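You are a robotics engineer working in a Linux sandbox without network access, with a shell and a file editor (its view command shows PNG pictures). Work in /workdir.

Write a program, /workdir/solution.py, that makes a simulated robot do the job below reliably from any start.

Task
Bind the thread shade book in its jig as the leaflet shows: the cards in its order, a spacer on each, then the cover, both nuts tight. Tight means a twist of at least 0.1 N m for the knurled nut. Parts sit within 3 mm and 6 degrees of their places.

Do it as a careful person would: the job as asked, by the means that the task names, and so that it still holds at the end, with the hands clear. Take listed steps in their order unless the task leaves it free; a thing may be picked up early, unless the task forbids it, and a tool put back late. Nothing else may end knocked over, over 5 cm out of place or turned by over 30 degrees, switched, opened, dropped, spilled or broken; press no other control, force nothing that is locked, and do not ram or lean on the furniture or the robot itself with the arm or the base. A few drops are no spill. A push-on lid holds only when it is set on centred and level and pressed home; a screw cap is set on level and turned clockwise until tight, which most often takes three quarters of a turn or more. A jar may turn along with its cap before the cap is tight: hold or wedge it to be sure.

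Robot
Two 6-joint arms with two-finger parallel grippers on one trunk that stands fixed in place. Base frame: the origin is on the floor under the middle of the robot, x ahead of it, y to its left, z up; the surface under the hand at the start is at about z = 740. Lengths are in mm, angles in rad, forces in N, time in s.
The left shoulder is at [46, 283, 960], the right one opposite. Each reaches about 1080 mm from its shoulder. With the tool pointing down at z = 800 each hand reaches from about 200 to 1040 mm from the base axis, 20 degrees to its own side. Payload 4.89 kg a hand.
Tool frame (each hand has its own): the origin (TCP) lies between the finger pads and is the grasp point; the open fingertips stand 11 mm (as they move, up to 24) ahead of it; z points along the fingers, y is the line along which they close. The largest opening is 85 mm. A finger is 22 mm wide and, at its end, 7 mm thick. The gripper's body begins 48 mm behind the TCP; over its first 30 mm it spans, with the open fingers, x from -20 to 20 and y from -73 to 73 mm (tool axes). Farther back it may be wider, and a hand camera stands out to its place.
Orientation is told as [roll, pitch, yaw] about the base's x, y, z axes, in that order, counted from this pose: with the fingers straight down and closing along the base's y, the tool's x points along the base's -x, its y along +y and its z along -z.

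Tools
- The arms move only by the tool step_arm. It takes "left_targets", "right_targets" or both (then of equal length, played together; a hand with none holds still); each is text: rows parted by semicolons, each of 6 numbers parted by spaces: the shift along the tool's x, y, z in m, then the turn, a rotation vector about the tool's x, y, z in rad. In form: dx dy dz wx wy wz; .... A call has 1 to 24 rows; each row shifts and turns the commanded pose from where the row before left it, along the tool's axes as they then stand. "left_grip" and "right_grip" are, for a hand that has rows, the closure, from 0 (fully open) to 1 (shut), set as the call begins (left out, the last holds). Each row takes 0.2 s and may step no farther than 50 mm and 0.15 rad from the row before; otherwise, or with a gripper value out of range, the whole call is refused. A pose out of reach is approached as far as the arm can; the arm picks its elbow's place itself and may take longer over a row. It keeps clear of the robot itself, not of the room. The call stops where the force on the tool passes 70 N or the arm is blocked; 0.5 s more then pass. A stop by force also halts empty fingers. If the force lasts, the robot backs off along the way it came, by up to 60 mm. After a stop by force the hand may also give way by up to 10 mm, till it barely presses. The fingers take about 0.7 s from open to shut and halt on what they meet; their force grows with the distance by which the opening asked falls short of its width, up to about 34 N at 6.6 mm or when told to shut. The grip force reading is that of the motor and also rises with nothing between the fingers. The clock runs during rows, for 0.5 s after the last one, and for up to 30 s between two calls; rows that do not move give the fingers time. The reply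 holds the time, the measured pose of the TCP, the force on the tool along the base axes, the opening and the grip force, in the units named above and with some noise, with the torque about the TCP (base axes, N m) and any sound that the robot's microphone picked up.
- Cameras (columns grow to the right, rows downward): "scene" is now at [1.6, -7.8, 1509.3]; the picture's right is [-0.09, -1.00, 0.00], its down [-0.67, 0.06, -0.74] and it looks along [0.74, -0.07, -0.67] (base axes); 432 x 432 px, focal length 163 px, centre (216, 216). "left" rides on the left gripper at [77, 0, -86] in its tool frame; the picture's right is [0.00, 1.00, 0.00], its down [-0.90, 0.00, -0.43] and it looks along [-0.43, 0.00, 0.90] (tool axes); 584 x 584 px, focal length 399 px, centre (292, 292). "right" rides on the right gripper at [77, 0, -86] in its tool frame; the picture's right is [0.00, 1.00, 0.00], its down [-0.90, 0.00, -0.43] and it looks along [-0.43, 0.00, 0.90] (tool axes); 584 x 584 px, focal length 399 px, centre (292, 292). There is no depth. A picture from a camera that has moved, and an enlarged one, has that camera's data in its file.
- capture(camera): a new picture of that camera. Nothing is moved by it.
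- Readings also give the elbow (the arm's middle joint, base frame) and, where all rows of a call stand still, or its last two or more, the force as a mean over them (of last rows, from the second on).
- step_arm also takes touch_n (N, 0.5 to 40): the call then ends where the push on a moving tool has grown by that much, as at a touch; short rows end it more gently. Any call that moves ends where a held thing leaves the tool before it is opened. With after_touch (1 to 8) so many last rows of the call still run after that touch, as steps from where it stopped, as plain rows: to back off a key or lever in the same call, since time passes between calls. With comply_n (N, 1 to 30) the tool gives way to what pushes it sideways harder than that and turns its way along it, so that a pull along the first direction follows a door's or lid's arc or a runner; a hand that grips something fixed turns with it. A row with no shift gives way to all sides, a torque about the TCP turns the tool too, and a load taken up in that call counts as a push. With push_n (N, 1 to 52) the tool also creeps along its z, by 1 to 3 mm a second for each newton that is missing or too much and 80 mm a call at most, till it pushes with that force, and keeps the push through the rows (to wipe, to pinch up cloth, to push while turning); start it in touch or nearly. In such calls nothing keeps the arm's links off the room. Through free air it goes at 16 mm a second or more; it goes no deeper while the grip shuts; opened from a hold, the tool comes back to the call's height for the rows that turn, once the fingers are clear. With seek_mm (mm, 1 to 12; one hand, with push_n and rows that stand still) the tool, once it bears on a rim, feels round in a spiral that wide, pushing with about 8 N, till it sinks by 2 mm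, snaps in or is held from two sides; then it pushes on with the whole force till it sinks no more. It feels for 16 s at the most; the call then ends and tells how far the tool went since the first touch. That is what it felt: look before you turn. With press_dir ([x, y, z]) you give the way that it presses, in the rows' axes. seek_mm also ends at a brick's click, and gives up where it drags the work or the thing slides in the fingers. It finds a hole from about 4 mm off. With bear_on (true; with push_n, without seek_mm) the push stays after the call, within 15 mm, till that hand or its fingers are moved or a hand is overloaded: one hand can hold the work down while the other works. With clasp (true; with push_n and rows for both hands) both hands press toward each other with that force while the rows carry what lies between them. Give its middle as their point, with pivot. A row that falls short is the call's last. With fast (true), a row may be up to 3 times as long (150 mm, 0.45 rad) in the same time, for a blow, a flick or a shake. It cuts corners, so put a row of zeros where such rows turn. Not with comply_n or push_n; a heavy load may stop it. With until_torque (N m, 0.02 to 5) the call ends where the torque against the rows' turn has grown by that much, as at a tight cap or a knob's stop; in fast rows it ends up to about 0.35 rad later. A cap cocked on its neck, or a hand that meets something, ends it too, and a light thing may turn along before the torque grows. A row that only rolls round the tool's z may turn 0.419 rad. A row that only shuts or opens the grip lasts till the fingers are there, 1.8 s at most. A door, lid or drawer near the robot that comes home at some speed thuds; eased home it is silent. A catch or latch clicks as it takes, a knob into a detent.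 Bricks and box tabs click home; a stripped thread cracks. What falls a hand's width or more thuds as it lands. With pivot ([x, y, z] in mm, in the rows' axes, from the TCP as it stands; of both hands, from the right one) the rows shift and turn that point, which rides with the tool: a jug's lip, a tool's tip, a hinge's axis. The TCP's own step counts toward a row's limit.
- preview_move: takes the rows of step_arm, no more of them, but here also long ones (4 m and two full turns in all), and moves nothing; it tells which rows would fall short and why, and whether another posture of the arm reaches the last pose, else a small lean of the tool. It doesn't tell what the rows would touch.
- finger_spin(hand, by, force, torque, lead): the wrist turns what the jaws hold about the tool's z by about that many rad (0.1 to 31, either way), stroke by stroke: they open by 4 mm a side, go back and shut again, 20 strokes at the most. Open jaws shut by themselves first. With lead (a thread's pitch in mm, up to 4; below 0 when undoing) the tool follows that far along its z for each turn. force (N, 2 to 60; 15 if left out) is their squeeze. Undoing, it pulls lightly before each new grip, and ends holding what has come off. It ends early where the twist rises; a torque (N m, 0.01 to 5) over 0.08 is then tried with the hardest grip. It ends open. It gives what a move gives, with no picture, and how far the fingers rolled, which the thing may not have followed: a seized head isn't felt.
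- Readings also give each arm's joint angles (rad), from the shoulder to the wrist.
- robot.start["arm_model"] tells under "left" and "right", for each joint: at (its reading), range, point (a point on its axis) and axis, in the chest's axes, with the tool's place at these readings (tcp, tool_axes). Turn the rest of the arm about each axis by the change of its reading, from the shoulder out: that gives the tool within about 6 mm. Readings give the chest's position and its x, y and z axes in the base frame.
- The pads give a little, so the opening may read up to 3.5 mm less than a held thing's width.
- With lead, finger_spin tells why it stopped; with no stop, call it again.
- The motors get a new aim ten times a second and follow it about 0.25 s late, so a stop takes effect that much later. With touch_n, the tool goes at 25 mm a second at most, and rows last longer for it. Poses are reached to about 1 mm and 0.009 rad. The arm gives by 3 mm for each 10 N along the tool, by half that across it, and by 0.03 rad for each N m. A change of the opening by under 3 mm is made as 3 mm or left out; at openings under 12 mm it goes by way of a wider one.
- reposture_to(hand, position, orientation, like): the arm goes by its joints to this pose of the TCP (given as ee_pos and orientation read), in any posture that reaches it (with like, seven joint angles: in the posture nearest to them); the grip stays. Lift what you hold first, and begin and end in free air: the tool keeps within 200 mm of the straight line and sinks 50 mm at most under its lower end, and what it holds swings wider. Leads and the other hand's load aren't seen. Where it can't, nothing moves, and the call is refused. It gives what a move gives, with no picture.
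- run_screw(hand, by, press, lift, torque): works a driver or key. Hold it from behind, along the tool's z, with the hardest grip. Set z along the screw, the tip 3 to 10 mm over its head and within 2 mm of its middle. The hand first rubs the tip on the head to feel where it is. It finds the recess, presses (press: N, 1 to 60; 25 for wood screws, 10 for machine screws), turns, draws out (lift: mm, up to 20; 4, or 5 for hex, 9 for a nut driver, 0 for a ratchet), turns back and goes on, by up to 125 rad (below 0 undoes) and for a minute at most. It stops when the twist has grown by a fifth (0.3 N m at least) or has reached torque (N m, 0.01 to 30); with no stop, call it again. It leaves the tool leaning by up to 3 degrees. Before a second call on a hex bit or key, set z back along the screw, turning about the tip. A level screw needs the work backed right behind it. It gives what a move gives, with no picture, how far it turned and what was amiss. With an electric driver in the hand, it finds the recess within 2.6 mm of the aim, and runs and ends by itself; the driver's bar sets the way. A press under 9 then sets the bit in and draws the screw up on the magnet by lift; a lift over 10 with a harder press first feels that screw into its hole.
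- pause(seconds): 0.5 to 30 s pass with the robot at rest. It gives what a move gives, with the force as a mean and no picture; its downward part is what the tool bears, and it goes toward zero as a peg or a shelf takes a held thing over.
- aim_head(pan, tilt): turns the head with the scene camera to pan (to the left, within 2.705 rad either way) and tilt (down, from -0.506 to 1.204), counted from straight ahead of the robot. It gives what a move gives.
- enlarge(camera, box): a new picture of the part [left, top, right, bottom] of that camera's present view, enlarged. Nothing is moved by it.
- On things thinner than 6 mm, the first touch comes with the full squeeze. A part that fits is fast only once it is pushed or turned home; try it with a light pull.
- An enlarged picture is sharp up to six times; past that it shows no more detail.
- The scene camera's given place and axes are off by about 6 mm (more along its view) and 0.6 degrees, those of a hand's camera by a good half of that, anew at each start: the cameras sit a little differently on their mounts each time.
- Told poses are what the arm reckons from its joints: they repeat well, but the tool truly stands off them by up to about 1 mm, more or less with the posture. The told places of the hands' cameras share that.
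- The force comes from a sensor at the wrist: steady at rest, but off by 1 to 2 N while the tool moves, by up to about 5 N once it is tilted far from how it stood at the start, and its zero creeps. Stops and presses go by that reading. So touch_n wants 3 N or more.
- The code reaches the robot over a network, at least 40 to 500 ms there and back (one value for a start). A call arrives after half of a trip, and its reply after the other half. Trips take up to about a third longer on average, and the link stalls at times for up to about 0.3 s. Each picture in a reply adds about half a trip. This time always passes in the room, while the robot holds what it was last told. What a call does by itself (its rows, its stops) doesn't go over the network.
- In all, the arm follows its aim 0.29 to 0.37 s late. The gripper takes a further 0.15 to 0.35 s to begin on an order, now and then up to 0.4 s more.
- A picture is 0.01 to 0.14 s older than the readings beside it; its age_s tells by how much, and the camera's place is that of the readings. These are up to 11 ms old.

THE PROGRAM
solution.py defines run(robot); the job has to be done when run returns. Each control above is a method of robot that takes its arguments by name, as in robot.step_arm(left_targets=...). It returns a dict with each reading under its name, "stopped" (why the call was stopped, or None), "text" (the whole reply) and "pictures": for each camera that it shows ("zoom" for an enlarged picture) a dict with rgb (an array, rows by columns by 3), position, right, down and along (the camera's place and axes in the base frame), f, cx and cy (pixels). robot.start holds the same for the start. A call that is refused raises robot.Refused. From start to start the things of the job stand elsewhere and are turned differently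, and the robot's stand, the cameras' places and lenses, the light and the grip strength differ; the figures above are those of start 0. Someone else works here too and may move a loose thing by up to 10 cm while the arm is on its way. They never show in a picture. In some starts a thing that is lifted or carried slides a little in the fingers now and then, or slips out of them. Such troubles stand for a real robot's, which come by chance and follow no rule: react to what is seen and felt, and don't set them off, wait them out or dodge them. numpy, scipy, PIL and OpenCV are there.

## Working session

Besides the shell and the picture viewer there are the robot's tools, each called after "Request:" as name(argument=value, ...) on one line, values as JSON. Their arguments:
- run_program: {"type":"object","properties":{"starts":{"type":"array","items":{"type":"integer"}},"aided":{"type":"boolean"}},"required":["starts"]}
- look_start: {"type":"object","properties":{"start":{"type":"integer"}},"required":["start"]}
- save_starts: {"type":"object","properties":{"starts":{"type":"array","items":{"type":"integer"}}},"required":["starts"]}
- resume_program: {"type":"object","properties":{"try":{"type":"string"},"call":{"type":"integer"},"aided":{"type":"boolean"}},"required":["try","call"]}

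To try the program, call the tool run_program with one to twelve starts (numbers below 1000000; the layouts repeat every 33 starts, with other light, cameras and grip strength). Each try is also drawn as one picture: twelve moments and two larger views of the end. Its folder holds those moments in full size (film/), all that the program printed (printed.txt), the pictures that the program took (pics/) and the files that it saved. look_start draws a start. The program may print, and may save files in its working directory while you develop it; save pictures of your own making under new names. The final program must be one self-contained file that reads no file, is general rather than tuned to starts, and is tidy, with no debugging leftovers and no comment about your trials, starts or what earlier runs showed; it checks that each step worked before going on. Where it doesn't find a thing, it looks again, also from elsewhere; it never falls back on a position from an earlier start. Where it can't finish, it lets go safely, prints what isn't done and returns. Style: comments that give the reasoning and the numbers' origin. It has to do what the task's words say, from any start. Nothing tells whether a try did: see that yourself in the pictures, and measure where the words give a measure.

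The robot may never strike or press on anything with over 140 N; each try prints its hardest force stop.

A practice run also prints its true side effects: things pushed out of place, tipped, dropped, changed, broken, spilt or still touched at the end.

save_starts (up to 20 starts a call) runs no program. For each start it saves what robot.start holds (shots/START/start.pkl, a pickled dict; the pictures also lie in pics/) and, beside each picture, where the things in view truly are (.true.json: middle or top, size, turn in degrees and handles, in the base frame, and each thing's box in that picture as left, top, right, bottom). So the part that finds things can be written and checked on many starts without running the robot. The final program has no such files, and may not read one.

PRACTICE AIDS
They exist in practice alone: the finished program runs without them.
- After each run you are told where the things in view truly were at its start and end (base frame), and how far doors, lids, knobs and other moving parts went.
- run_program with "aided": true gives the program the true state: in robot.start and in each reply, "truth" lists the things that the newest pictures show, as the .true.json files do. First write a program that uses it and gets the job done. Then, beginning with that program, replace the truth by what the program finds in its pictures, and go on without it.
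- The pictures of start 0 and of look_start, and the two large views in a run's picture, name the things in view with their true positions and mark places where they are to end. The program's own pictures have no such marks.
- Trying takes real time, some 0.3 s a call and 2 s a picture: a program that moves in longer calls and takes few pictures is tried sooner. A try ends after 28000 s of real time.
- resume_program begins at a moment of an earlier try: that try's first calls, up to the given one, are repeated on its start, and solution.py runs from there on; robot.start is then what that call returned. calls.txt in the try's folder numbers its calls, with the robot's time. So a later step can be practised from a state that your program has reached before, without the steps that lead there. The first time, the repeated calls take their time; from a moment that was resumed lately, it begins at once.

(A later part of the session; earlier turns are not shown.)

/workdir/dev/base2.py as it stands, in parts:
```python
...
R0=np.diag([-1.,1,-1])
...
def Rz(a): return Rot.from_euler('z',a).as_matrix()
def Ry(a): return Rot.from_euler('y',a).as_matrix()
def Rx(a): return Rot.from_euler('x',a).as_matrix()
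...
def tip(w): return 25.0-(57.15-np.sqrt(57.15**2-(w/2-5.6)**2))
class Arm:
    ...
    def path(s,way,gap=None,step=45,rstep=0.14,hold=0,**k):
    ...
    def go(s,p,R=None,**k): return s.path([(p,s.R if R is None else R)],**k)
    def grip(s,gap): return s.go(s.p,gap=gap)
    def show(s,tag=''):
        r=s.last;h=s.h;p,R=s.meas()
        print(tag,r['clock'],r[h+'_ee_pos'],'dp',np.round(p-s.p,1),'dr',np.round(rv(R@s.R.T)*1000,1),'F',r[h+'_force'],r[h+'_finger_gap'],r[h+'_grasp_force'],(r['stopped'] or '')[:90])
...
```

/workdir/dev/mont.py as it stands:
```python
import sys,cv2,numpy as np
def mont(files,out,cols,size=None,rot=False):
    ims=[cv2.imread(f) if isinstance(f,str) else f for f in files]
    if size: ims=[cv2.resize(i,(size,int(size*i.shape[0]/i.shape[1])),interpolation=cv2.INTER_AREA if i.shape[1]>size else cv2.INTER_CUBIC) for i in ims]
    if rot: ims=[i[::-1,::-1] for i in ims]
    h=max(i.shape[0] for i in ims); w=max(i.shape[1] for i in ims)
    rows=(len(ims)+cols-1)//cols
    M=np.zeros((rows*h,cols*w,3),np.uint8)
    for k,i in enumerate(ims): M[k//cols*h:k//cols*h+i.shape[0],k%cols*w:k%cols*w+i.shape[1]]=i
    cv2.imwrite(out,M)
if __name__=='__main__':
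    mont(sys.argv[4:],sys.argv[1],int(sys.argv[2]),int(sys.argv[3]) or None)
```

```bash
cd /workdir/runs/007_start0; head -36 printed.txt | sed 's/ F .*//' | sed 's/\[[0-9., ]*\] dp/dp/'; ls pics | grep png | tr '\n' ' '; cd pics;  python3 /workdir/dev/mont.py /tmp/m.png 3 0 $(ls *.png | grep -v ^000 | sed -n '3p;4p;7p;8p;11p;12p')
```

```text
go 4.7 dp [ 0.3  0.4 -0.1] dr [0.  0.  2.2]
0.5 0 5.9 dp [-0.3 -0.   0.4] dr [2.9 0.7 1. ]
   hold 6.7 dp [-0.3 -0.   0.2] dr [2.9 0.7 1. ]
0.5 0 8.0 dp [-0.   0.3  0.4] dr [ 4.3  3.5 -0.5]
   hold 8.8 dp [-0.1  0.3  0.5] dr [ 4.3  3.5 -0.5]
0.5 0 10.1 dp [-0.4 -0.4  0.2] dr [ 2.6  1.9 -2.4]
0.5 0 11.3 dp [ 0.3  0.1 -0.3] dr [-1.3  0.4 -4. ]
0.5 0 12.5 dp [ 0.2  0.3 -0.7] dr [ 1.5  0.1 -1.1]
0.5 0 13.8 dp [ 0.1  0.  -0.3] dr [ 1.2 -2.2 -2.9]
1.5 0.005 15.0 dp [0.3 0.2 0.1] dr [-1.5 -0.4  4.5]
   hold 15.8 dp [0.3 0.2 0.1] dr [-1.5 -0.4  4.5]
1.5 0.005 17.1 dp [-0.2  0.2 -0.1] dr [1.7 0.8 2.9]
   hold 17.9 dp [-0.2  0.1 -0. ] dr [ 1.8 -1.2  2.9]
1.5 0.005 19.1 dp [ 0.7 -0.2 -0.8] dr [-0.9  4.9  3. ]
1.5 0.005 20.4 dp [ 0.   0.3 -0. ] dr [-2.   4.6 -0.7]
1.5 0.005 21.6 dp [0.1 0.7 0. ] dr [-1.1 -1.5  1.4]
1.5 0.005 22.8 dp [ 0.1  0.2 -0.5] dr [ 0.1 -1.3  3.6]
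3 0.012 24.1 dp [ 0.7  0.2 -0.7] dr [ 0.5 -0.  -1.3]
   hold 24.9 dp [ 0.7  0.3 -0.6] dr [ 0.5 -0.  -1.3]
3 0.012 26.1 dp [ 0.2  0.2 -0.1] dr [-2.4  2.7 -1. ]
   hold 27.0 dp [-0.   0.2 -0.1] dr [-2.4  2.7  1. ]
3 0.012 28.2 dp [ 0.3  0.1 -0.5] dr [-2.7  1.4 -1.7]
3 0.012 29.4 dp [ 0.3  0.6 -0.5] dr [-3.4  3.8  1.5]
3 0.012 30.7 dp [ 0.4  0.3 -0.8] dr [ 2.9 -0.3  4.3]
3 0.012 31.9 dp [ 0.1  0.9 -0.2] dr [-2.3  3.1  1.9]
3 0.025 33.1 dp [ 0.5 -0.  -0.3] dr [-4.2  5.5  1.2]
   hold 34.0 dp [ 0.6  0.1 -0.4] dr [-2.2  5.5  1.2]
3 0.025 35.2 dp [ 0.2 -0.1 -0.8] dr [-2.7 -0.8 -2. ]
   hold 36.1 dp [ 0.2 -0.  -0.7] dr [-2.7 -0.8 -2. ]
3 0.025 37.3 dp [ 0.4 -0.2 -0.3] dr [-0.5 -1.1 -4.3]
3 0.025 38.5 dp [ 0.4 -0.3 -0.2] dr [-2.3 -2.2 -2.9]
3 0.025 39.8 dp [0.1 0.4 0.1] dr [-0.2  0.2  1.5]
3 0.025 41.0 dp [ 0.5  0.5 -0.3] dr [ 2.5  3.6 -0.4]
6 0.05 42.3 dp [ 0.3  0.3 -0.8] dr [ 2.3  2.1 -2.4]
   hold 43.1 dp [ 0.3  0.3 -0.6] dr [ 2.3  2.1 -2.4]
6 0.05 44.3 dp [ 0.6  0.6 -0.5] dr [ 0.2  0.4 -0.1]
000_left.png 000_right.png 000_scene.png 053_left.png 057_left.png 059_left.png 061_left.png 072_right.png 076_right.png 078_right.png 080_right.png 089_right.png 093_right.png 095_right.png 098_right.png 
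```

View /tmp/m.png

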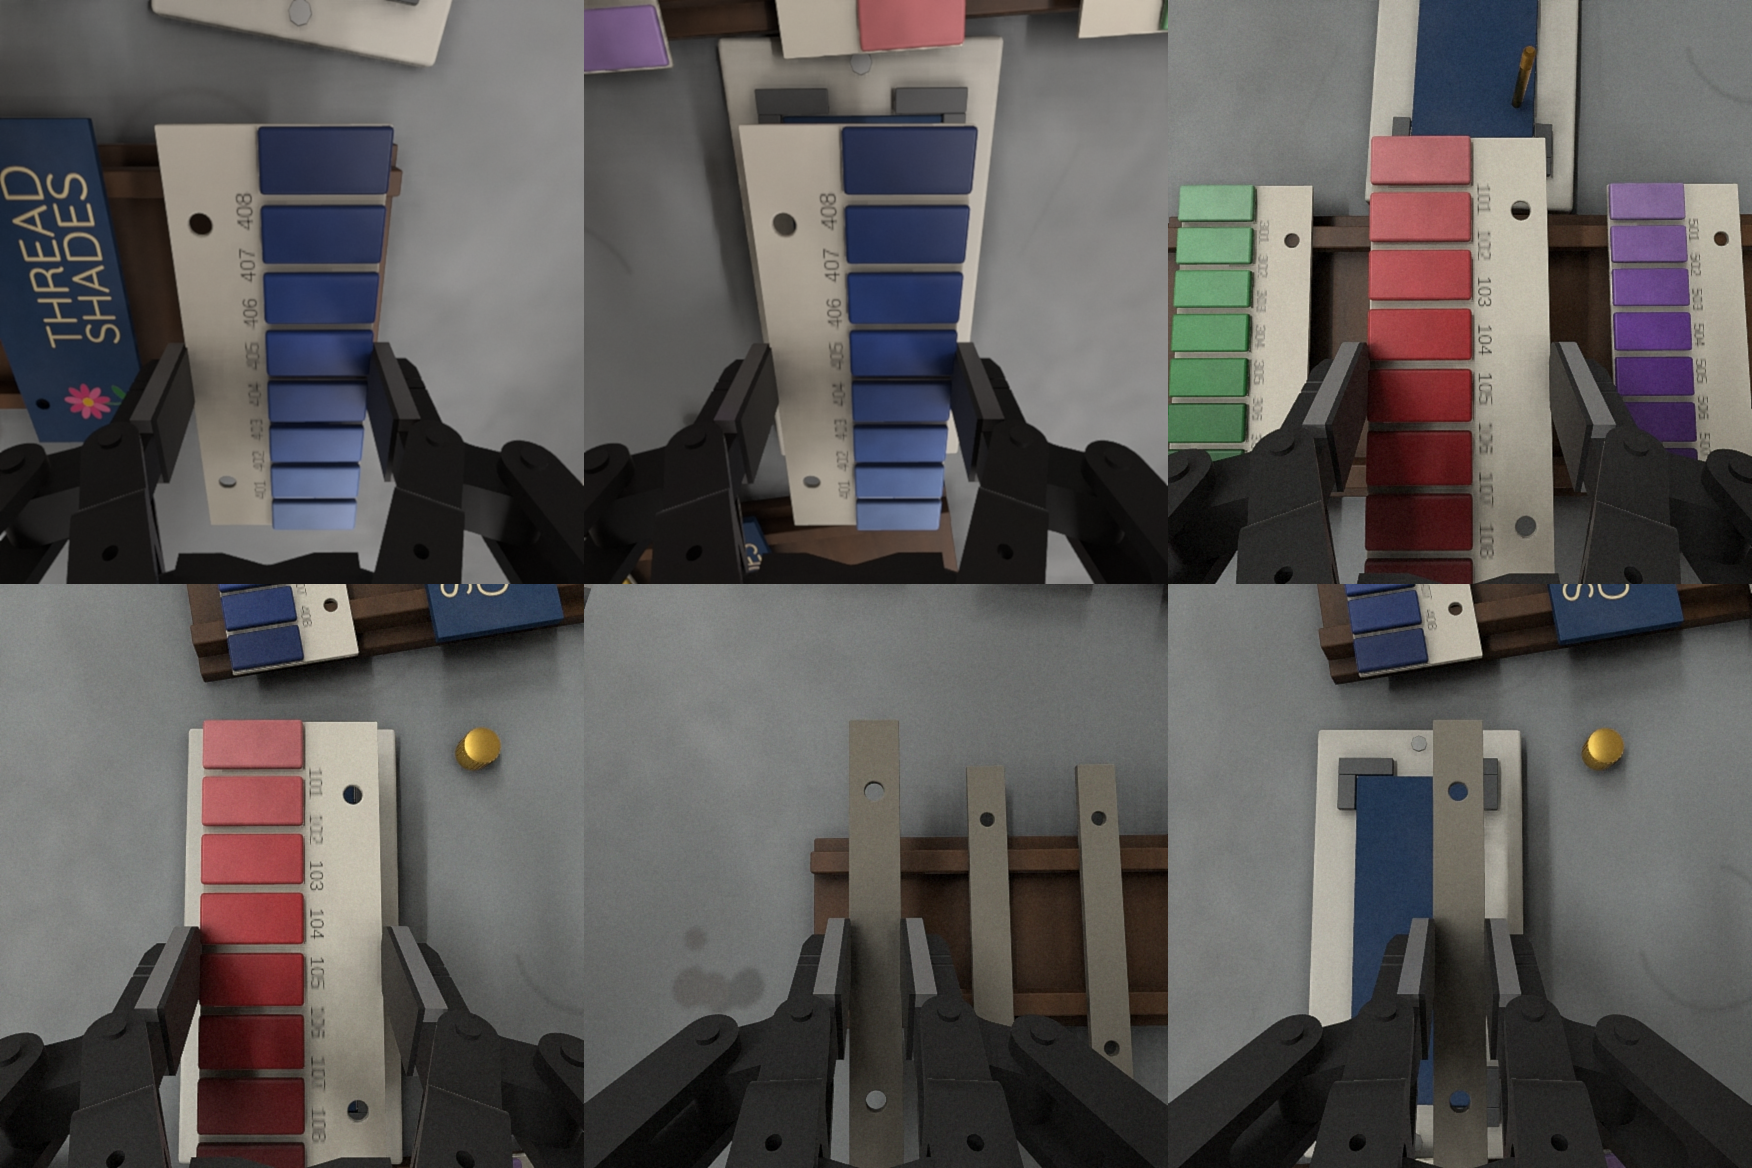

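```bash
cd /workdir; cat > dev/v0.py <<'E'
import numpy as np, cv2, json
from scipy.spatial.transform import Rotation as Rot
from scipy.optimize import least_squares
from scipy.ndimage import map_coordinates, gaussian_filter1d
def load(f):
    d=json.load(open(f[:-4]+'.json')); d['rgb']=cv2.imread(f)[:,:,::-1].copy(); return d
class V:
    def __init__(s,d,corr=np.zeros(6)):
        s.d=d; s.img=d['rgb'].astype(np.float32); s.f=d['f']; s.c=np.array([d['cx'],d['cy']])-.5
        s.p0=np.array(d['position'],float); s.R0=Rot.from_matrix(np.array([d['right'],d['down'],d['along']]).T).as_matrix(); s.set(corr)
    def set(s,c): s.p=s.p0+s.R0@c[:3]; s.R=s.R0@Rot.from_rotvec(c[3:6]).as_matrix(); return s
    def proj(s,P):
        q=(P-s.p)@s.R; return q[...,:2]/q[...,2:]*s.f+s.c
    def ortho(s,x0,x1,y0,y1,z,res):
        X,Y=np.meshgrid(np.arange(x1,x0,-res),np.arange(y1,y0,-res),indexing='ij')
        uv=s.proj(np.stack([X,Y,np.full_like(X,z)],-1)).astype(np.float32)
        return cv2.remap(s.d['rgb'],uv[...,0],uv[...,1],cv2.INTER_CUBIC)
def search(v,P,T,L):
    u=v.proj(P); t=v.proj(P+T*.1)-u; t/=np.linalg.norm(t,axis=1)[:,None]; n=np.c_[-t[:,1],t[:,0]]
    o=np.arange(-L-3,L+3.01,.5)
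    pr=0
    for k in(-1,0,1):
        q=(u[:,None]+o[None,:,None]*n[:,None]+k*t[:,None]).astype(np.float32)
        pr=pr+cv2.remap(v.img,q[...,0],q[...,1],cv2.INTER_LINEAR)/3
    g=np.linalg.norm(gaussian_filter1d(pr,1.5,axis=1,order=1),axis=2)*2
    sc=g*np.exp(-.5*(o/L)**2)*(np.abs(o)<=L)*np.c_[np.zeros(len(g)),(g[:,1:-1]>=g[:,:-2])&(g[:,1:-1]>=g[:,2:]),np.zeros(len(g))]
    k=sc.argmax(1).clip(1,len(o)-2); i=np.arange(len(k)); a,b,c=g[i,k-1],g[i,k],g[i,k+1]
    d=o[k]+.25*(a-c)/np.minimum(a-2*b+c,-1e-6)
    ok=(sc[i,k]>3)&(u>4).all(1)&(u<v.img.shape[0]-5).all(1)
    return u+d[:,None]*n,n,ok
def seg(a,b,n):
    a=np.array(a,float);b=np.array(b,float); t=(np.arange(n)+.5)/n
    return a+t[:,None]*(b-a),np.tile((b-a)/np.linalg.norm(b-a),(n,1))
def circ(c,r,n):
    a=np.arange(n)*2*np.pi/n
    return np.array(c)+r*np.c_[np.cos(a),np.sin(a),0*a],np.c_[-np.sin(a),np.cos(a),0*a]
E
python3 - <<'E'
import sys; sys.path.insert(0,'dev')
from v0 import *
from mont import mont
ims=[]
for f,z in(('053_left',752),('056_left',752)):
    v=V(load(f'runs/006_start0/pics/{f}.png')); ims.append(v.ortho(751,871,-30,190,z,.2)[:,:,::-1])
mont(ims,'/tmp/m.png',1)
E
```

```text
(no output)
```

View /tmp/m.png

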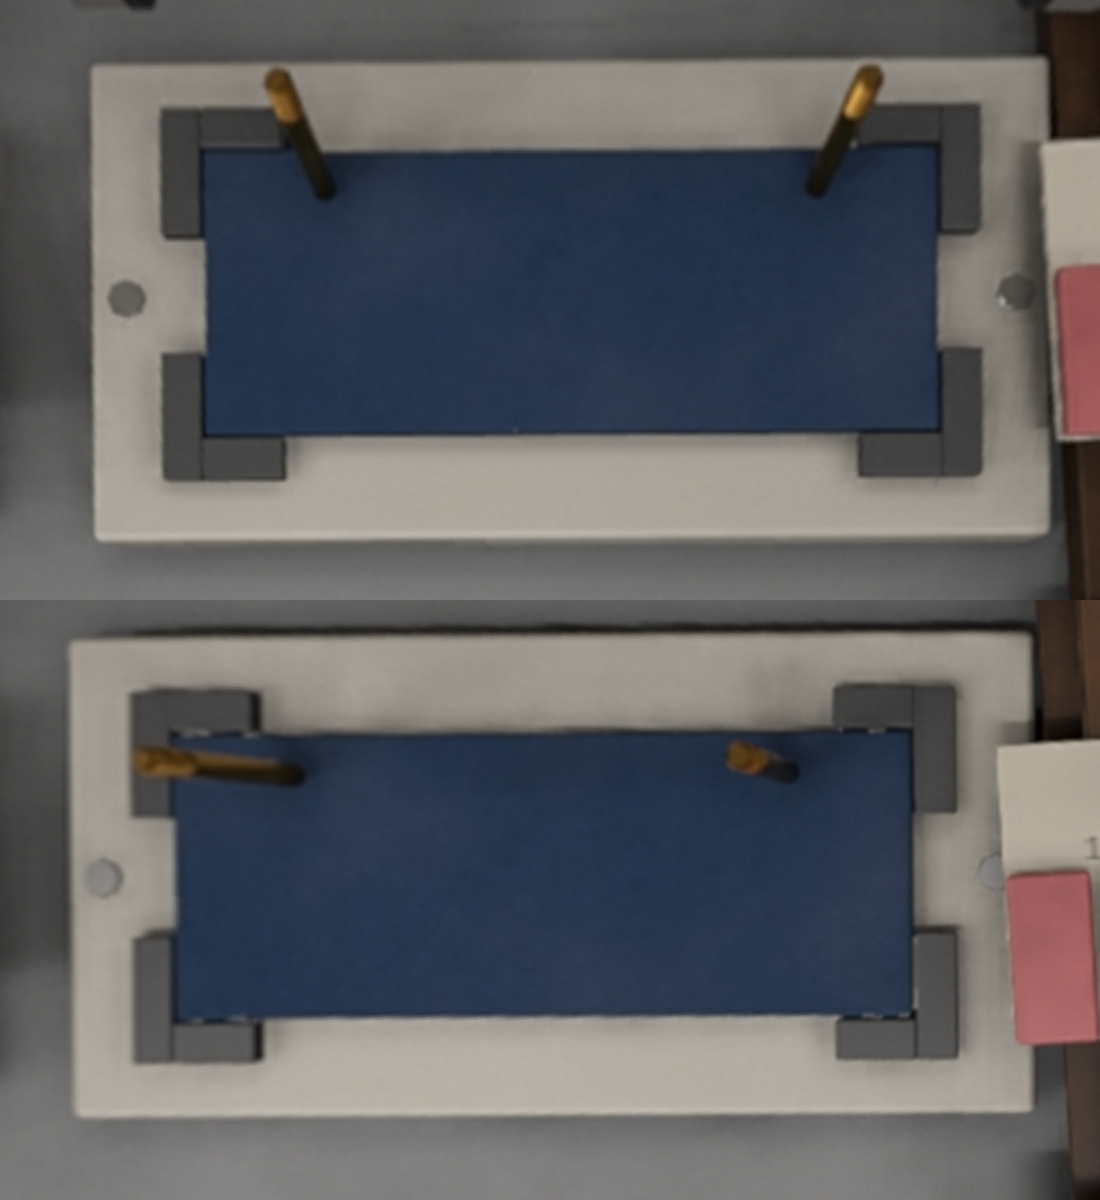

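```bash
cd /workdir; cat > dev/ba0.py <<'E'
import sys; sys.path.insert(0,'dev')
from v0 import *
from mont import mont
files=['053_left','056_left','058_left','061_left','063_left','065_left','066_zoom']
vs=[V(load(f'runs/006_start0/pics/{f}.png')) for f in files]
P0=dict(bx=29,by=75,bz=3,ox=37.5,oy=83.5,kx=11.5,ky=58.5,kz=3,px=20.5,py=50,pr=2.5,lx=49,ly=99,f=1.0,k1=0.)
names=list(P0)
def model(m,cam):
    out=[]
    def wall(a,b,n,nrm,h,tag):
        mid=(np.array(a)+b)/2
        z=0 if (cam[:2]-mid)@np.array(nrm)>0 else h
        out.append(seg([*a,z],[*b,z],n)+(tag,))
    for s in(1,-1):
        wall([s*m['bx'],-42],[s*m['bx'],42],14,[s,0],m['bz'],0)
        wall([-8,s*m['by']],[8,s*m['by']],5,[0,s],m['bz'],0)
        for t in(1,-1):
            wall([s*m['ox'],t*61],[s*m['ox'],t*81],6,[s,0],m['kz'],1)
            wall([s*14,t*m['oy']],[s*35,t*m['oy']],6,[0,t],m['kz'],1)
            wall([s*m['kx'],t*78],[s*m['kx'],t*82],2,[-s,0],m['kz'],1)
            if s<0: wall([s*31.5,t*m['ky']],[s*35.5,t*m['ky']],2,[0,-t],m['kz'],1)
        c=np.array([m['px'],s*m['py']]); d=cam[:2]-c; dist=np.linalg.norm(d); d/=dist; e=np.array([-d[1],d[0]])
        for t in(1,-1):
            q=c+t*e*m['pr']+d*m['pr']**2/dist
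            out.append(seg([*q,5],[*q,36],8)+(2,))
    return np.vstack([o[0] for o in out]),np.vstack([o[1] for o in out]),np.concatenate([[o[2]]*len(o[0]) for o in out])
def unpack(x):
    m=dict(zip(names,x[12:12+len(names)])); return x[:6],x[6:12],m
def world(x,i):
    c,j,m=unpack(x); v=vs[i]; dv=x[12+len(names)+6*i:][:6]; v.set(c+dv); v.f=v.d['f']*m['f']
    R=Rot.from_rotvec(j[3:]).as_matrix(); P,T,tag=model(m,(cams[i]-j0[:3]))
    return v,P@R.T+j[:3],T@R.T,tag
j0=np.array([811,80,749,0,0,0.]); cams=[v.p0 for v in vs]
x0=np.r_[np.zeros(6),j0,[P0[n] for n in names],np.zeros(6*len(vs))]; x=x0.copy(); x[:3]=[0,0,-3]
sig=np.r_[[5]*3,[.01]*3,[10]*3,[.004]*3,[1e-3 if n in('by','lx','ly','k1') else (float(sys.argv[1]) if n=='f' else 2) for n in names],np.tile([.2]*3+[.0007]*3,len(vs))]
for L in(12,10,8,5,3,2,2,2):
    obs=[]
    for i in range(len(vs)):
        v,P,T,tag=world(x,i); q,n,ok=search(v,P,T,L*(v.f/400)); obs.append((q,n,ok))
    def res(x):
        r=[]
        for i,(q,n,ok) in enumerate(obs):
            v,P,T,tag=world(x,i); e=((v.proj(P)-q)*n).sum(1)[ok]*400/v.f; s=L/6; r.append(np.sign(e)*np.sqrt(np.log1p((e/s)**2))*s/.25)
        return np.r_[np.concatenate(r),(x-x0)/sig]
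    x=least_squares(res,x,x_scale=sig,max_nfev=8).x
c,j,m=unpack(x); np.set_printoptions(precision=4,suppress=True); print(c,j,{k:round(float(v),3) for k,v in m.items()}); print(x[12+len(names):].reshape(-1,6))
ims=[]
for i,(q,n,ok) in enumerate(obs):
    v,P,T,tag=world(x,i); e=((v.proj(P)-q)*n).sum(1); print(i,[np.round(np.median(np.abs(e[ok&(tag==t)])),2) for t in range(3)])
v=vs[-1]
c0=j[:3]+[m['px'],m['py'],0]
print([(z,np.round(v.proj(c0+[0,0,z-749]),1)) for z in(752,780,781,782,788,789,790,791)])
np.save('/tmp/corrL.npy',c)
E
python3 dev/ba0.py 1e-5; python3 dev/ba0.py 0.02
```

```text
[ 2.9768 -0.4327 -6.2298 -0.0009  0.0039  0.0128] [812.3739  79.9392 750.8777   0.0011   0.0064  -0.0047] {'bx': 29.278, 'by': 75.0, 'bz': 2.625, 'ox': 38.501, 'oy': 84.185, 'kx': 11.739, 'ky': 59.101, 'kz': 2.552, 'px': 18.121, 'py': 51.87, 'pr': 0.0, 'lx': 49.0, 'ly': 99.0, 'f': 1.0, 'k1': 0.0}
[[ 0.0693  0.1798 -1.1587 -0.001   0.0001 -0.0007]
 [-0.0472 -0.138  -0.0775  0.0007  0.0001  0.0009]
 [ 0.0588  0.1745  0.0827 -0.0002  0.0001 -0.0005]
 [-0.1747  0.0365  0.4775 -0.0001 -0.0001 -0.0003]
 [ 0.0905 -0.1851  0.7215 -0.0003 -0.0008 -0.0005]
 [ 0.1096  0.0949  0.0946  0.0003  0.0006  0.001 ]
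 [-0.1015 -0.1632 -0.15    0.0006 -0.0001  0.0001]]
0 [np.float64(0.17), np.float64(0.21), np.float64(0.33)]
1 [np.float64(0.19), np.float64(0.13), np.float64(0.46)]
2 [np.float64(0.37), np.float64(0.14), np.float64(0.61)]
3 [np.float64(0.16), np.float64(0.1), np.float64(0.24)]
4 [np.float64(0.1), np.float64(0.14), np.float64(0.15)]
5 [np.float64(0.13), np.float64(0.26), np.float64(0.28)]
6 [np.float64(0.37), np.float64(2.11), np.float64(0.36)]
[(752, array([262.8, 110.5])), (780, array([264.9, 341.2])), (781, array([265., 350.])), (782, array([265.1, 358.9])), (788, array([265.6, 413.4])), (789, array([265.7, 422.6])), (790, array([265.8, 431.9])), (791, array([265.8, 441.2]))]
[ 2.966  -0.4764 -6.2657 -0.0011  0.0039  0.013 ] [812.3744  79.9345 750.849    0.0012   0.0063  -0.0048] {'bx': 29.282, 'by': 75.0, 'bz': 2.621, 'ox': 38.504, 'oy': 84.186, 'kx': 11.734, 'ky': 59.103, 'kz': 2.546, 'px': 18.111, 'py': 51.864, 'pr': 0.0, 'lx': 49.0, 'ly': 99.0, 'f': 1.0, 'k1': -0.0}
[[ 0.0706  0.1816 -1.1561 -0.001   0.0001 -0.0007]
 [-0.0413 -0.14   -0.077   0.0007  0.0001  0.0008]
 [ 0.0549  0.1732  0.0776 -0.0002  0.0001 -0.0005]
 [-0.1713  0.0391  0.4788 -0.0001 -0.0001 -0.0003]
 [ 0.0919 -0.1897  0.72   -0.0002 -0.0008 -0.0005]
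 [ 0.1071  0.0985  0.0948  0.0003  0.0006  0.0011]
 [-0.1072 -0.1635 -0.1482  0.0006 -0.0001  0.0001]]
0 [np.float64(0.17), np.float64(0.21), np.float64(0.33)]
1 [np.float64(0.19), np.float64(0.12), np.float64(0.44)]
2 [np.float64(0.38), np.float64(0.13), np.float64(0.6)]
3 [np.float64(0.15), np.float64(0.1), np.float64(0.24)]
4 [np.float64(0.1), np.float64(0.14), np.float64(0.15)]
5 [np.float64(0.13), np.float64(0.27), np.float64(0.27)]
6 [np.float64(0.38), np.float64(2.13), np.float64(0.36)]
[(752, array([262.9, 110.4])), (780, array([265. , 341.1])), (781, array([265.1, 349.9])), (782, array([265.2, 358.8])), (788, array([265.7, 413.3])), (789, array([265.8, 422.5])), (790, array([265.8, 431.8])), (791, array([265.9, 441.1]))]
```

```bash
cd /workdir; python3 - <<'E'
import re
s=open('dev/v0.py').read()
s=s.replace("def search(v,P,T,L):","def search(v,P,T,L,W=None):")
s=s.replace("    k=sc.argmax(1)","    if W is not None:\n        lg=gaussian_filter1d(np.log(pr+8),1.5,axis=1,order=1); sc=sc*((lg*W[:,None]).sum(2)>=0)\n    k=sc.argmax(1)")
open('dev/v0.py','w').write(s)
s=open('dev/ba0.py').read()
s=s.replace("out.append(seg([*q,5],[*q,36],8)+(2,))","out.append((seg([*q,5],[*q,38],8) if t>0 else seg([*q,38],[*q,5],8))+(2,))")
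s=s.replace("q,n,ok=search(v,P,T,L*(v.f/400))","W=(tag==2)[:,None]*np.array([1,0,-1.])*float(sys.argv[2]); q,n,ok=search(v,P,T,L*(v.f/400),W); ok&=(tag<2)|(L<6)")
s=s.replace("('by','lx'","('lx'").replace("(12,10,8,5,3,2,2,2)","(12,10,8,6,5,4,3,2,2,2)").replace("print(x[12+len(names):].reshape(-1,6))","print(x[12+len(names):].reshape(-1,6)[:,:3].T)")
s=s.replace("[np.round(np.median(np.abs(e[ok&(tag==t)])),2)","[round(float(np.median(np.abs(e[ok&(tag==t)]))),2)")
s=s.replace("x[:3]=[0,0,-3]","x[:6]=[3,-.4,-6,-.001,.004,.013]; x[6:9]=[812,80,750]")
open('dev/ba0.py','w').write(s)
E
python3 dev/ba0.py 1e-5 1; python3 dev/ba0.py 1e-5 -1 | head -1
```

```text
[ 3.5032 -0.1577 -3.6597  0.0008  0.002   0.0076] [812.2752  79.9569 751.4618   0.0008   0.0059   0.0001] {'bx': 28.966, 'by': 74.144, 'bz': 2.269, 'ox': 38.09, 'oy': 83.232, 'kx': 11.518, 'ky': 58.344, 'kz': 2.181, 'px': 23.141, 'py': 51.037, 'pr': 1.33, 'lx': 49.0, 'ly': 99.0, 'f': 1.0, 'k1': -0.0}
[[ 0.0356  0.0884  0.0253 -0.0827  0.0007  0.0524 -0.1142]
 [ 0.2214 -0.0034  0.2377  0.0761 -0.0282 -0.1441 -0.3597]
 [-1.206  -0.1613  0.0335  0.3194  0.7555  0.2177  0.0353]]
0 [0.23, 0.21, 1.41]
1 [0.18, 0.15, 0.76]
2 [0.32, 0.19, 0.34]
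3 [0.14, 0.09, 0.41]
4 [0.07, 0.1, 0.47]
5 [0.09, 0.11, 0.12]
6 [0.3, 0.33, 8.29]
[(752, array([255.8, 142.5])), (780, array([255.8, 373.8])), (781, array([255.8, 382.7])), (782, array([255.8, 391.6])), (788, array([255.8, 446.2])), (789, array([255.8, 455.4])), (790, array([255.8, 464.7])), (791, array([255.8, 474.1]))]
[ 4.2875 -1.1037 -4.8032 -0.0032 -0.0008  0.0071] [812.0794  79.9727 751.2592  -0.0009   0.0001  -0.0006] {'bx': 28.942, 'by': 74.531, 'bz': 2.472, 'ox': 38.115, 'oy': 83.649, 'kx': 11.716, 'ky': 58.703, 'kz': 2.418, 'px': 20.093, 'py': 49.766, 'pr': 2.278, 'lx': 49.0, 'ly': 99.0, 'f': 1.0, 'k1': 0.0}
```

```bash
cd /workdir; cat >> dev/ba0.py <<'E'
ims=[]
for i in (0,1,4,6):
    v,P,T,tag=world(x,i); q,n,ok=obs[i]
    k=1 if i==6 else 2
    im=cv2.resize(v.d['rgb'][:,:,::-1],None,fx=k,fy=k,interpolation=cv2.INTER_CUBIC)
    for u in v.proj(P): cv2.circle(im,tuple(np.int32(np.clip((u+.5)*k,-99,9999))),1,(0,255,0),-1)
    ims.append(im if i==6 else im[250:834,220:920])
mont(ims,'/tmp/m.png',2)
E
python3 dev/ba0.py 1e-5 -1;python3 dev/ba0.py 0.02 -1 | head -1
```

```text
[ 4.2875 -1.1037 -4.8032 -0.0032 -0.0008  0.0071] [812.0794  79.9727 751.2592  -0.0009   0.0001  -0.0006] {'bx': 28.942, 'by': 74.531, 'bz': 2.472, 'ox': 38.115, 'oy': 83.649, 'kx': 11.716, 'ky': 58.703, 'kz': 2.418, 'px': 20.093, 'py': 49.766, 'pr': 2.278, 'lx': 49.0, 'ly': 99.0, 'f': 1.0, 'k1': 0.0}
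[[ 0.0398  0.1059  0.0752 -0.1598 -0.0279  0.0227 -0.049 ]
 [ 0.2029 -0.0333  0.0967  0.0707 -0.0537 -0.0268 -0.2583]
 [-1.3116  0.2325 -0.0513  0.3683  0.6029  0.1166  0.0348]]
0 [0.18, 0.19, 0.25]
1 [0.14, 0.09, 0.3]
2 [0.14, 0.16, 0.16]
3 [0.2, 0.1, 0.38]
4 [0.05, 0.07, 0.21]
5 [0.1, 0.12, 0.22]
6 [0.41, 0.3, 1.34]
[(752, array([240.9, 124.3])), (780, array([239.3, 356.8])), (781, array([239.3, 365.7])), (782, array([239.2, 374.7])), (788, array([238.8, 429.5])), (789, array([238.8, 438.8])), (790, array([238.7, 448.2])), (791, array([238.7, 457.6]))]
[ 4.207  -1.1888 -5.5362 -0.0034 -0.0006  0.0067] [812.0896  79.9589 751.1789  -0.001    0.0004  -0.0001] {'bx': 28.918, 'by': 74.455, 'bz': 2.528, 'ox': 38.091, 'oy': 83.568, 'kx': 11.722, 'ky': 58.658, 'kz': 2.462, 'px': 20.072, 'py': 49.723, 'pr': 2.278, 'lx': 49.0, 'ly': 99.0, 'f': 1.004, 'k1': 0.0}
```

View /tmp/m.png

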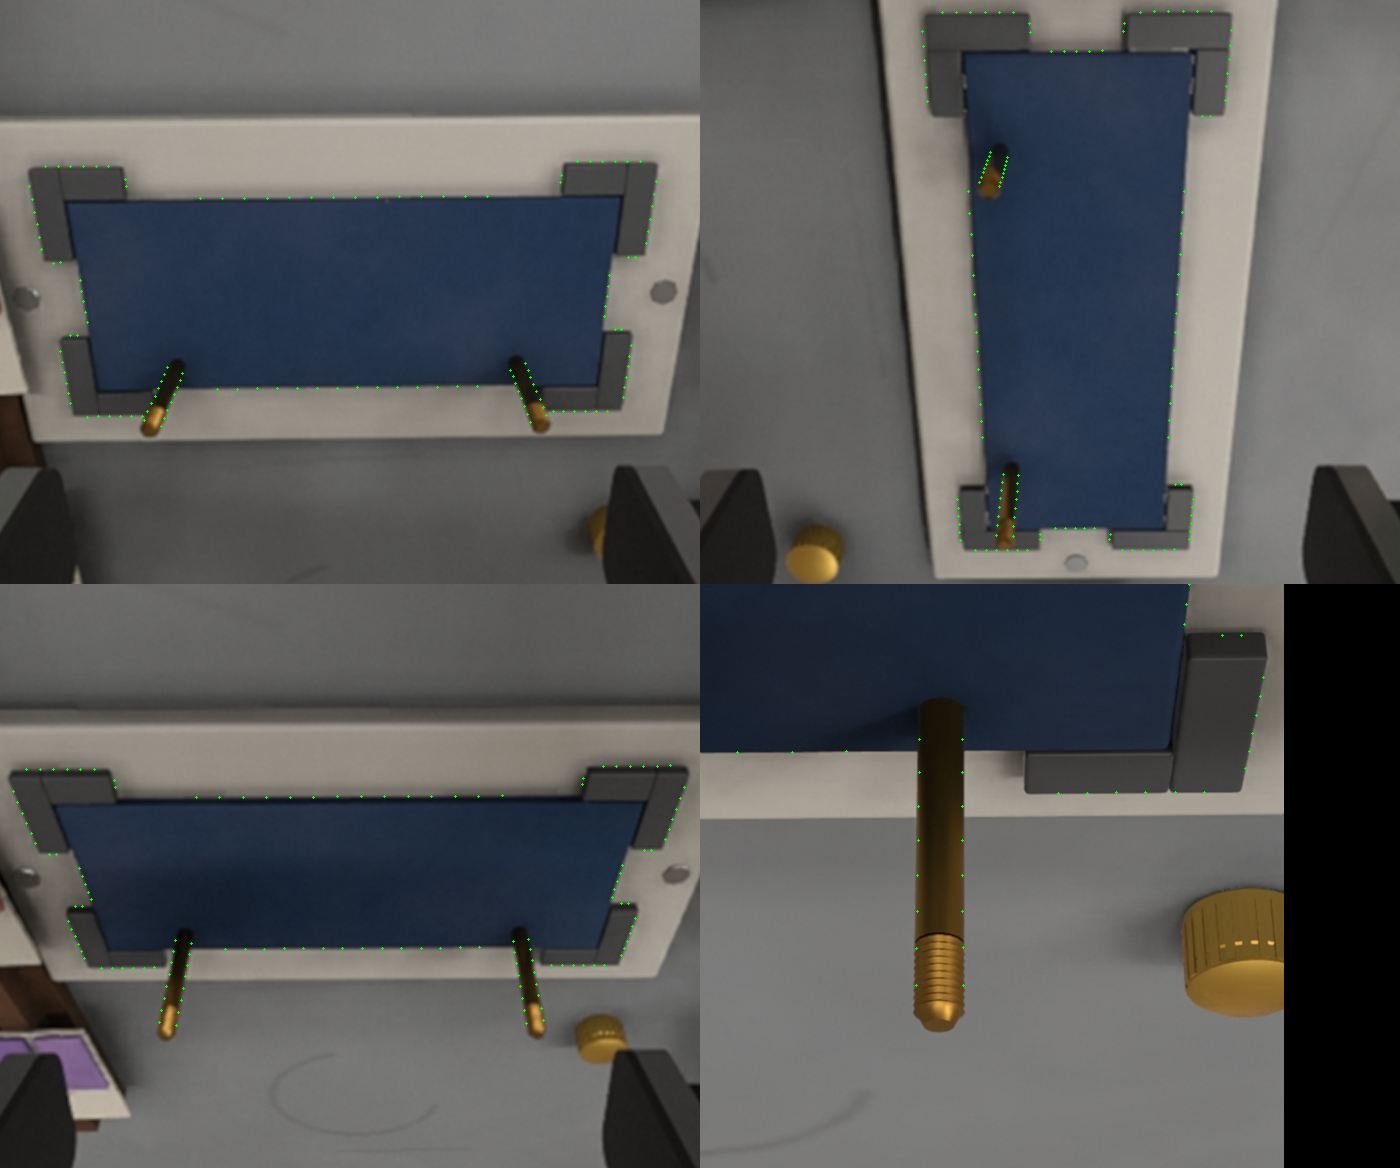

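```bash
cd /workdir; cat > dev/ba1.py <<'E'
import sys; sys.path.insert(0,'dev')
from v0 import *
from mont import mont
corr=np.array([4.25,-1.1,-5.5,-.0032,-.0008,.007])
files=['007_start0/pics/053_left','007_start0/pics/057_left','006_start0/pics/070_left','006_start0/pics/076_zoom','004_start0/pics/019_left']
vs=[V(load(f'runs/{f}.png'),corr) for f in files]
v=vs[1]
def ortho(v,c,yaw,z,res=.15,a=40,b=85):
    X,Y=np.meshgrid(np.arange(a,-a,-res),np.arange(b,-b,-res),indexing='ij')
    P=np.stack([X,Y,0*X],-1)@Rot.from_euler('z',yaw).as_matrix().T+[*c,z]
    uv=v.proj(P).astype(np.float32); im=cv2.remap(v.d['rgb'],uv[...,0],uv[...,1],cv2.INTER_CUBIC)[:,:,::-1].copy()
    for x in range(-a,a,10): cv2.line(im,(0,int((a-x)/res)),(12,int((a-x)/res)),(0,255,0),1); cv2.putText(im,str(x),(14,int((a-x)/res)+4),0,.4,(0,255,0))
    for y in range(-80,81,10): cv2.line(im,(int((b-y)/res),0),(int((b-y)/res),12),(0,255,0),1); cv2.putText(im,str(y),(int((b-y)/res)-8,24),0,.4,(0,255,0))
    return im
mont([ortho(vs[2],(801,278),np.radians(10),762),ortho(vs[2],(894,294),np.radians(10),762.5)],'/tmp/m.png',1)
E
python3 dev/ba1.py
```

```text
(no output)
```

View /tmp/m.png

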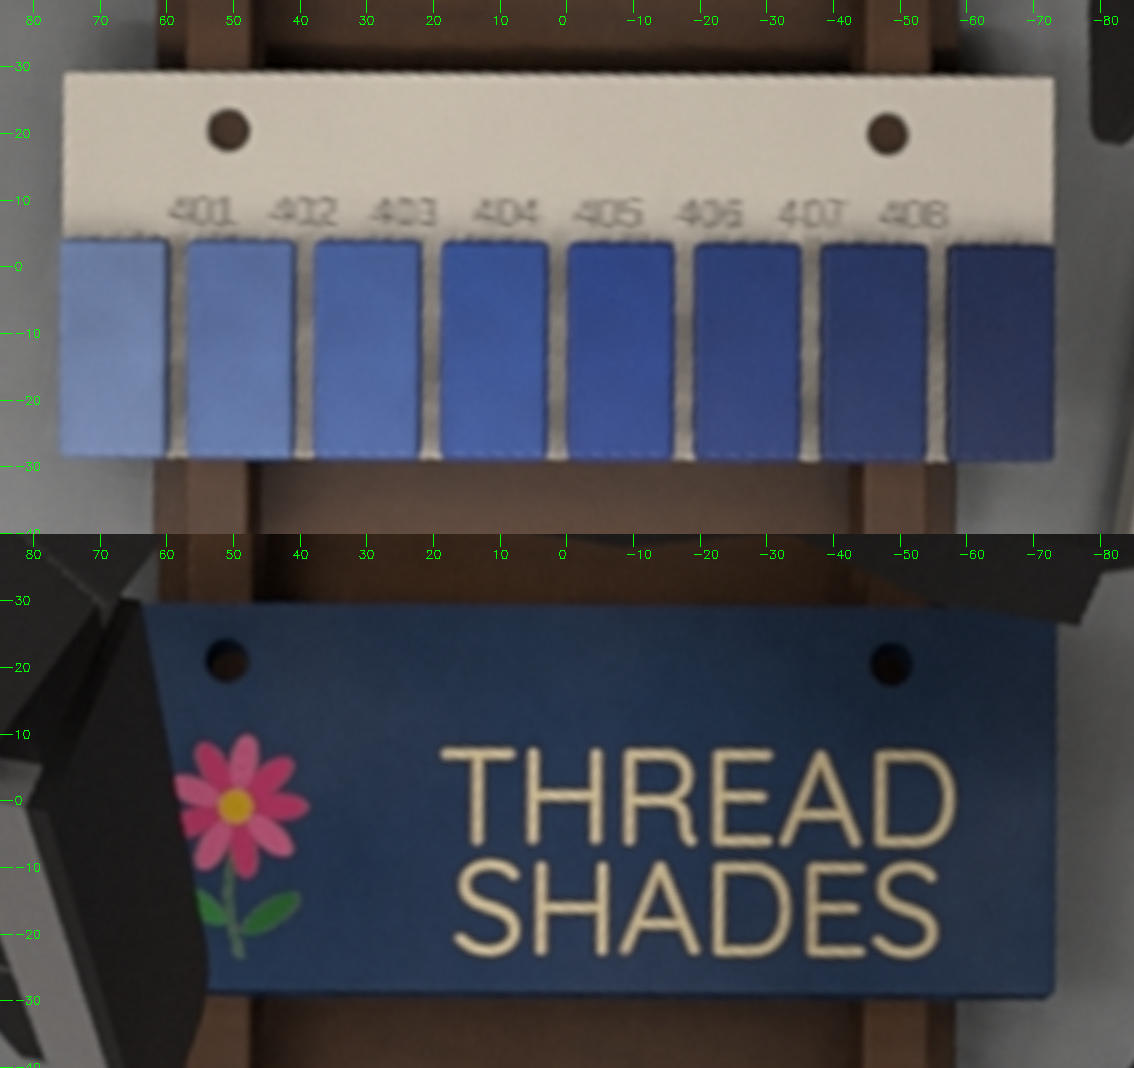

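```bash
cd /workdir; python3 - <<'E'
import pickle
L=pickle.load(open('dev/layouts.pkl','rb'))
for s in range(33):
    print(s,[t['centre'][:2] for t in L[s] if t['name']=='back board'],end=' ')
E
cat dev/base2.py > solution.py; cat >> solution.py <<'E'
def run(robot):
    T={}
    def upd(r):
        for t in r.get('truth',[]):
            l=T.setdefault(t['name'],[])
            if not any(np.linalg.norm(np.array(o['centre'])-t['centre'])<8 for o in l): l.append(t)
    upd(robot.start)
    A={'left':Arm(robot,'left'),'right':Arm(robot,'right')}
    log=[]
    def cap(a,tag):
        r=robot.capture(camera=a.h); upd(r); log.append((tag,a.h,r['pictures'][a.h],{k:v for k,v in a.last.items() if k.startswith(a.h)},r.get('truth'),list(r.keys())))
    CAM=np.array([77,0,-86.]); AL=np.array([-0.4313,0,0.9022])
    def ori(sg,lean,yaw=0): return Rz(yaw)@Rx(-sg*lean)@Rz(sg*np.pi/2)@R0
    park=lambda a,sg:a.go([620,sg*520,1000],ori(sg,0.44),gap=85.3)
    park(A['left'],1); park(A['right'],-1)
    for h,sg in(('left',1),('right',-1)):
        a=A[h]
        for y in (560,260):
            R=ori(sg,0.44); a.go(np.array([860,sg*y+40,1170])-R@CAM,R,hold=2); a.show('survey'); cap(a,'survey')
        park(a,sg)
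    J=np.array(T['back board'][0]['centre'],float); J[2]=752
    for h,sg in(('left',1),('right',-1)):
        a=A[h]
        for R,d in((ori(sg,0.52),175),(ori(sg,0.2 if sg<0 else 0),190),(Rz(-sg*0.5)@Ry(-0.25)@R0,200),(Ry(-0.0)@R0,260)):
            a.go(J-R@(AL*d+CAM),R,hold=2); a.show('jig'); cap(a,'jig')
        park(a,sg)
    for h,sg,n,w,lean in(('left',1,'stitched cover',58,0),('left',1,'blue shade card',58,0.2),('right',-1,'green shade card',58,0.52),('right',-1,'spine spacer',17,0.52),('right',-1,'spine spacer',17,0.)):
        a=A[h]; t=min(T[n],key=lambda t:t['centre'][0]); c=t['centre']; yaw=np.radians(t['yaw']+90)
        R=ori(sg,lean,yaw); p=np.array([c[0],c[1],759-3+11*abs(np.sin(lean))])-R[:,2]*tip(w)
        a.go(p+[0,0,60],R,gap=w+10,hold=2); cap(a,'pre '+n)
        a.go(p,R,step=15); a.grip(0); a.go(p+[0,0,45],R,step=15,hold=1); a.show('lift')
        q=np.array([J[0]+(20.5 if w<20 else 0),J[1] if lean or sg>0 else J[1]-200,0])+Rz(-yaw)@(p-[c[0],c[1],0])+[0,0,45]
        a.go(q,Rz(-yaw)@R,hold=2); a.show('over'); cap(a,'held '+n)
        a.go(p+[0,0,45],R); a.go(p+[0,0,1],R,step=15); a.show('back'); a.grip(w+10); a.go(p+[0,0,80]); park(a,sg)
    pickle.dump((log,T,robot.start),open('log.pkl','wb'))
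E
```

```text
0 [[811.0, 80.0]] 1 [[861.0, 30.0]] 2 [[861.0, 80.0]] 3 [[811.0, 130.0]] 4 [] 5 [[811.0, 80.0]] 6 [[811.0, 80.0]] 7 [[811.0, -20.0]] 8 [[861.0, 130.0]] 9 [] 10 [[811.0, 30.0]] 11 [[811.0, 180.0]] 12 [] 13 [[811.0, 130.0]] 14 [] 15 [[811.0, -20.0]] 16 [[811.0, 80.0]] 17 [] 18 [] 19 [[811.0, 80.0]] 20 [[811.0, 130.0]] 21 [[861.0, 80.0]] 22 [[811.0, -20.0]] 23 [[811.0, 180.0]] 24 [[811.0, 30.0]] 25 [[861.0, 130.0]] 26 [[811.0, 80.0]] 27 [[811.0, 80.0]] 28 [[811.0, 130.0]] 29 [[811.0, 80.0]] 30 [[811.0, 180.0]] 31 [] 32 [[861.0, 80.0]] 
```

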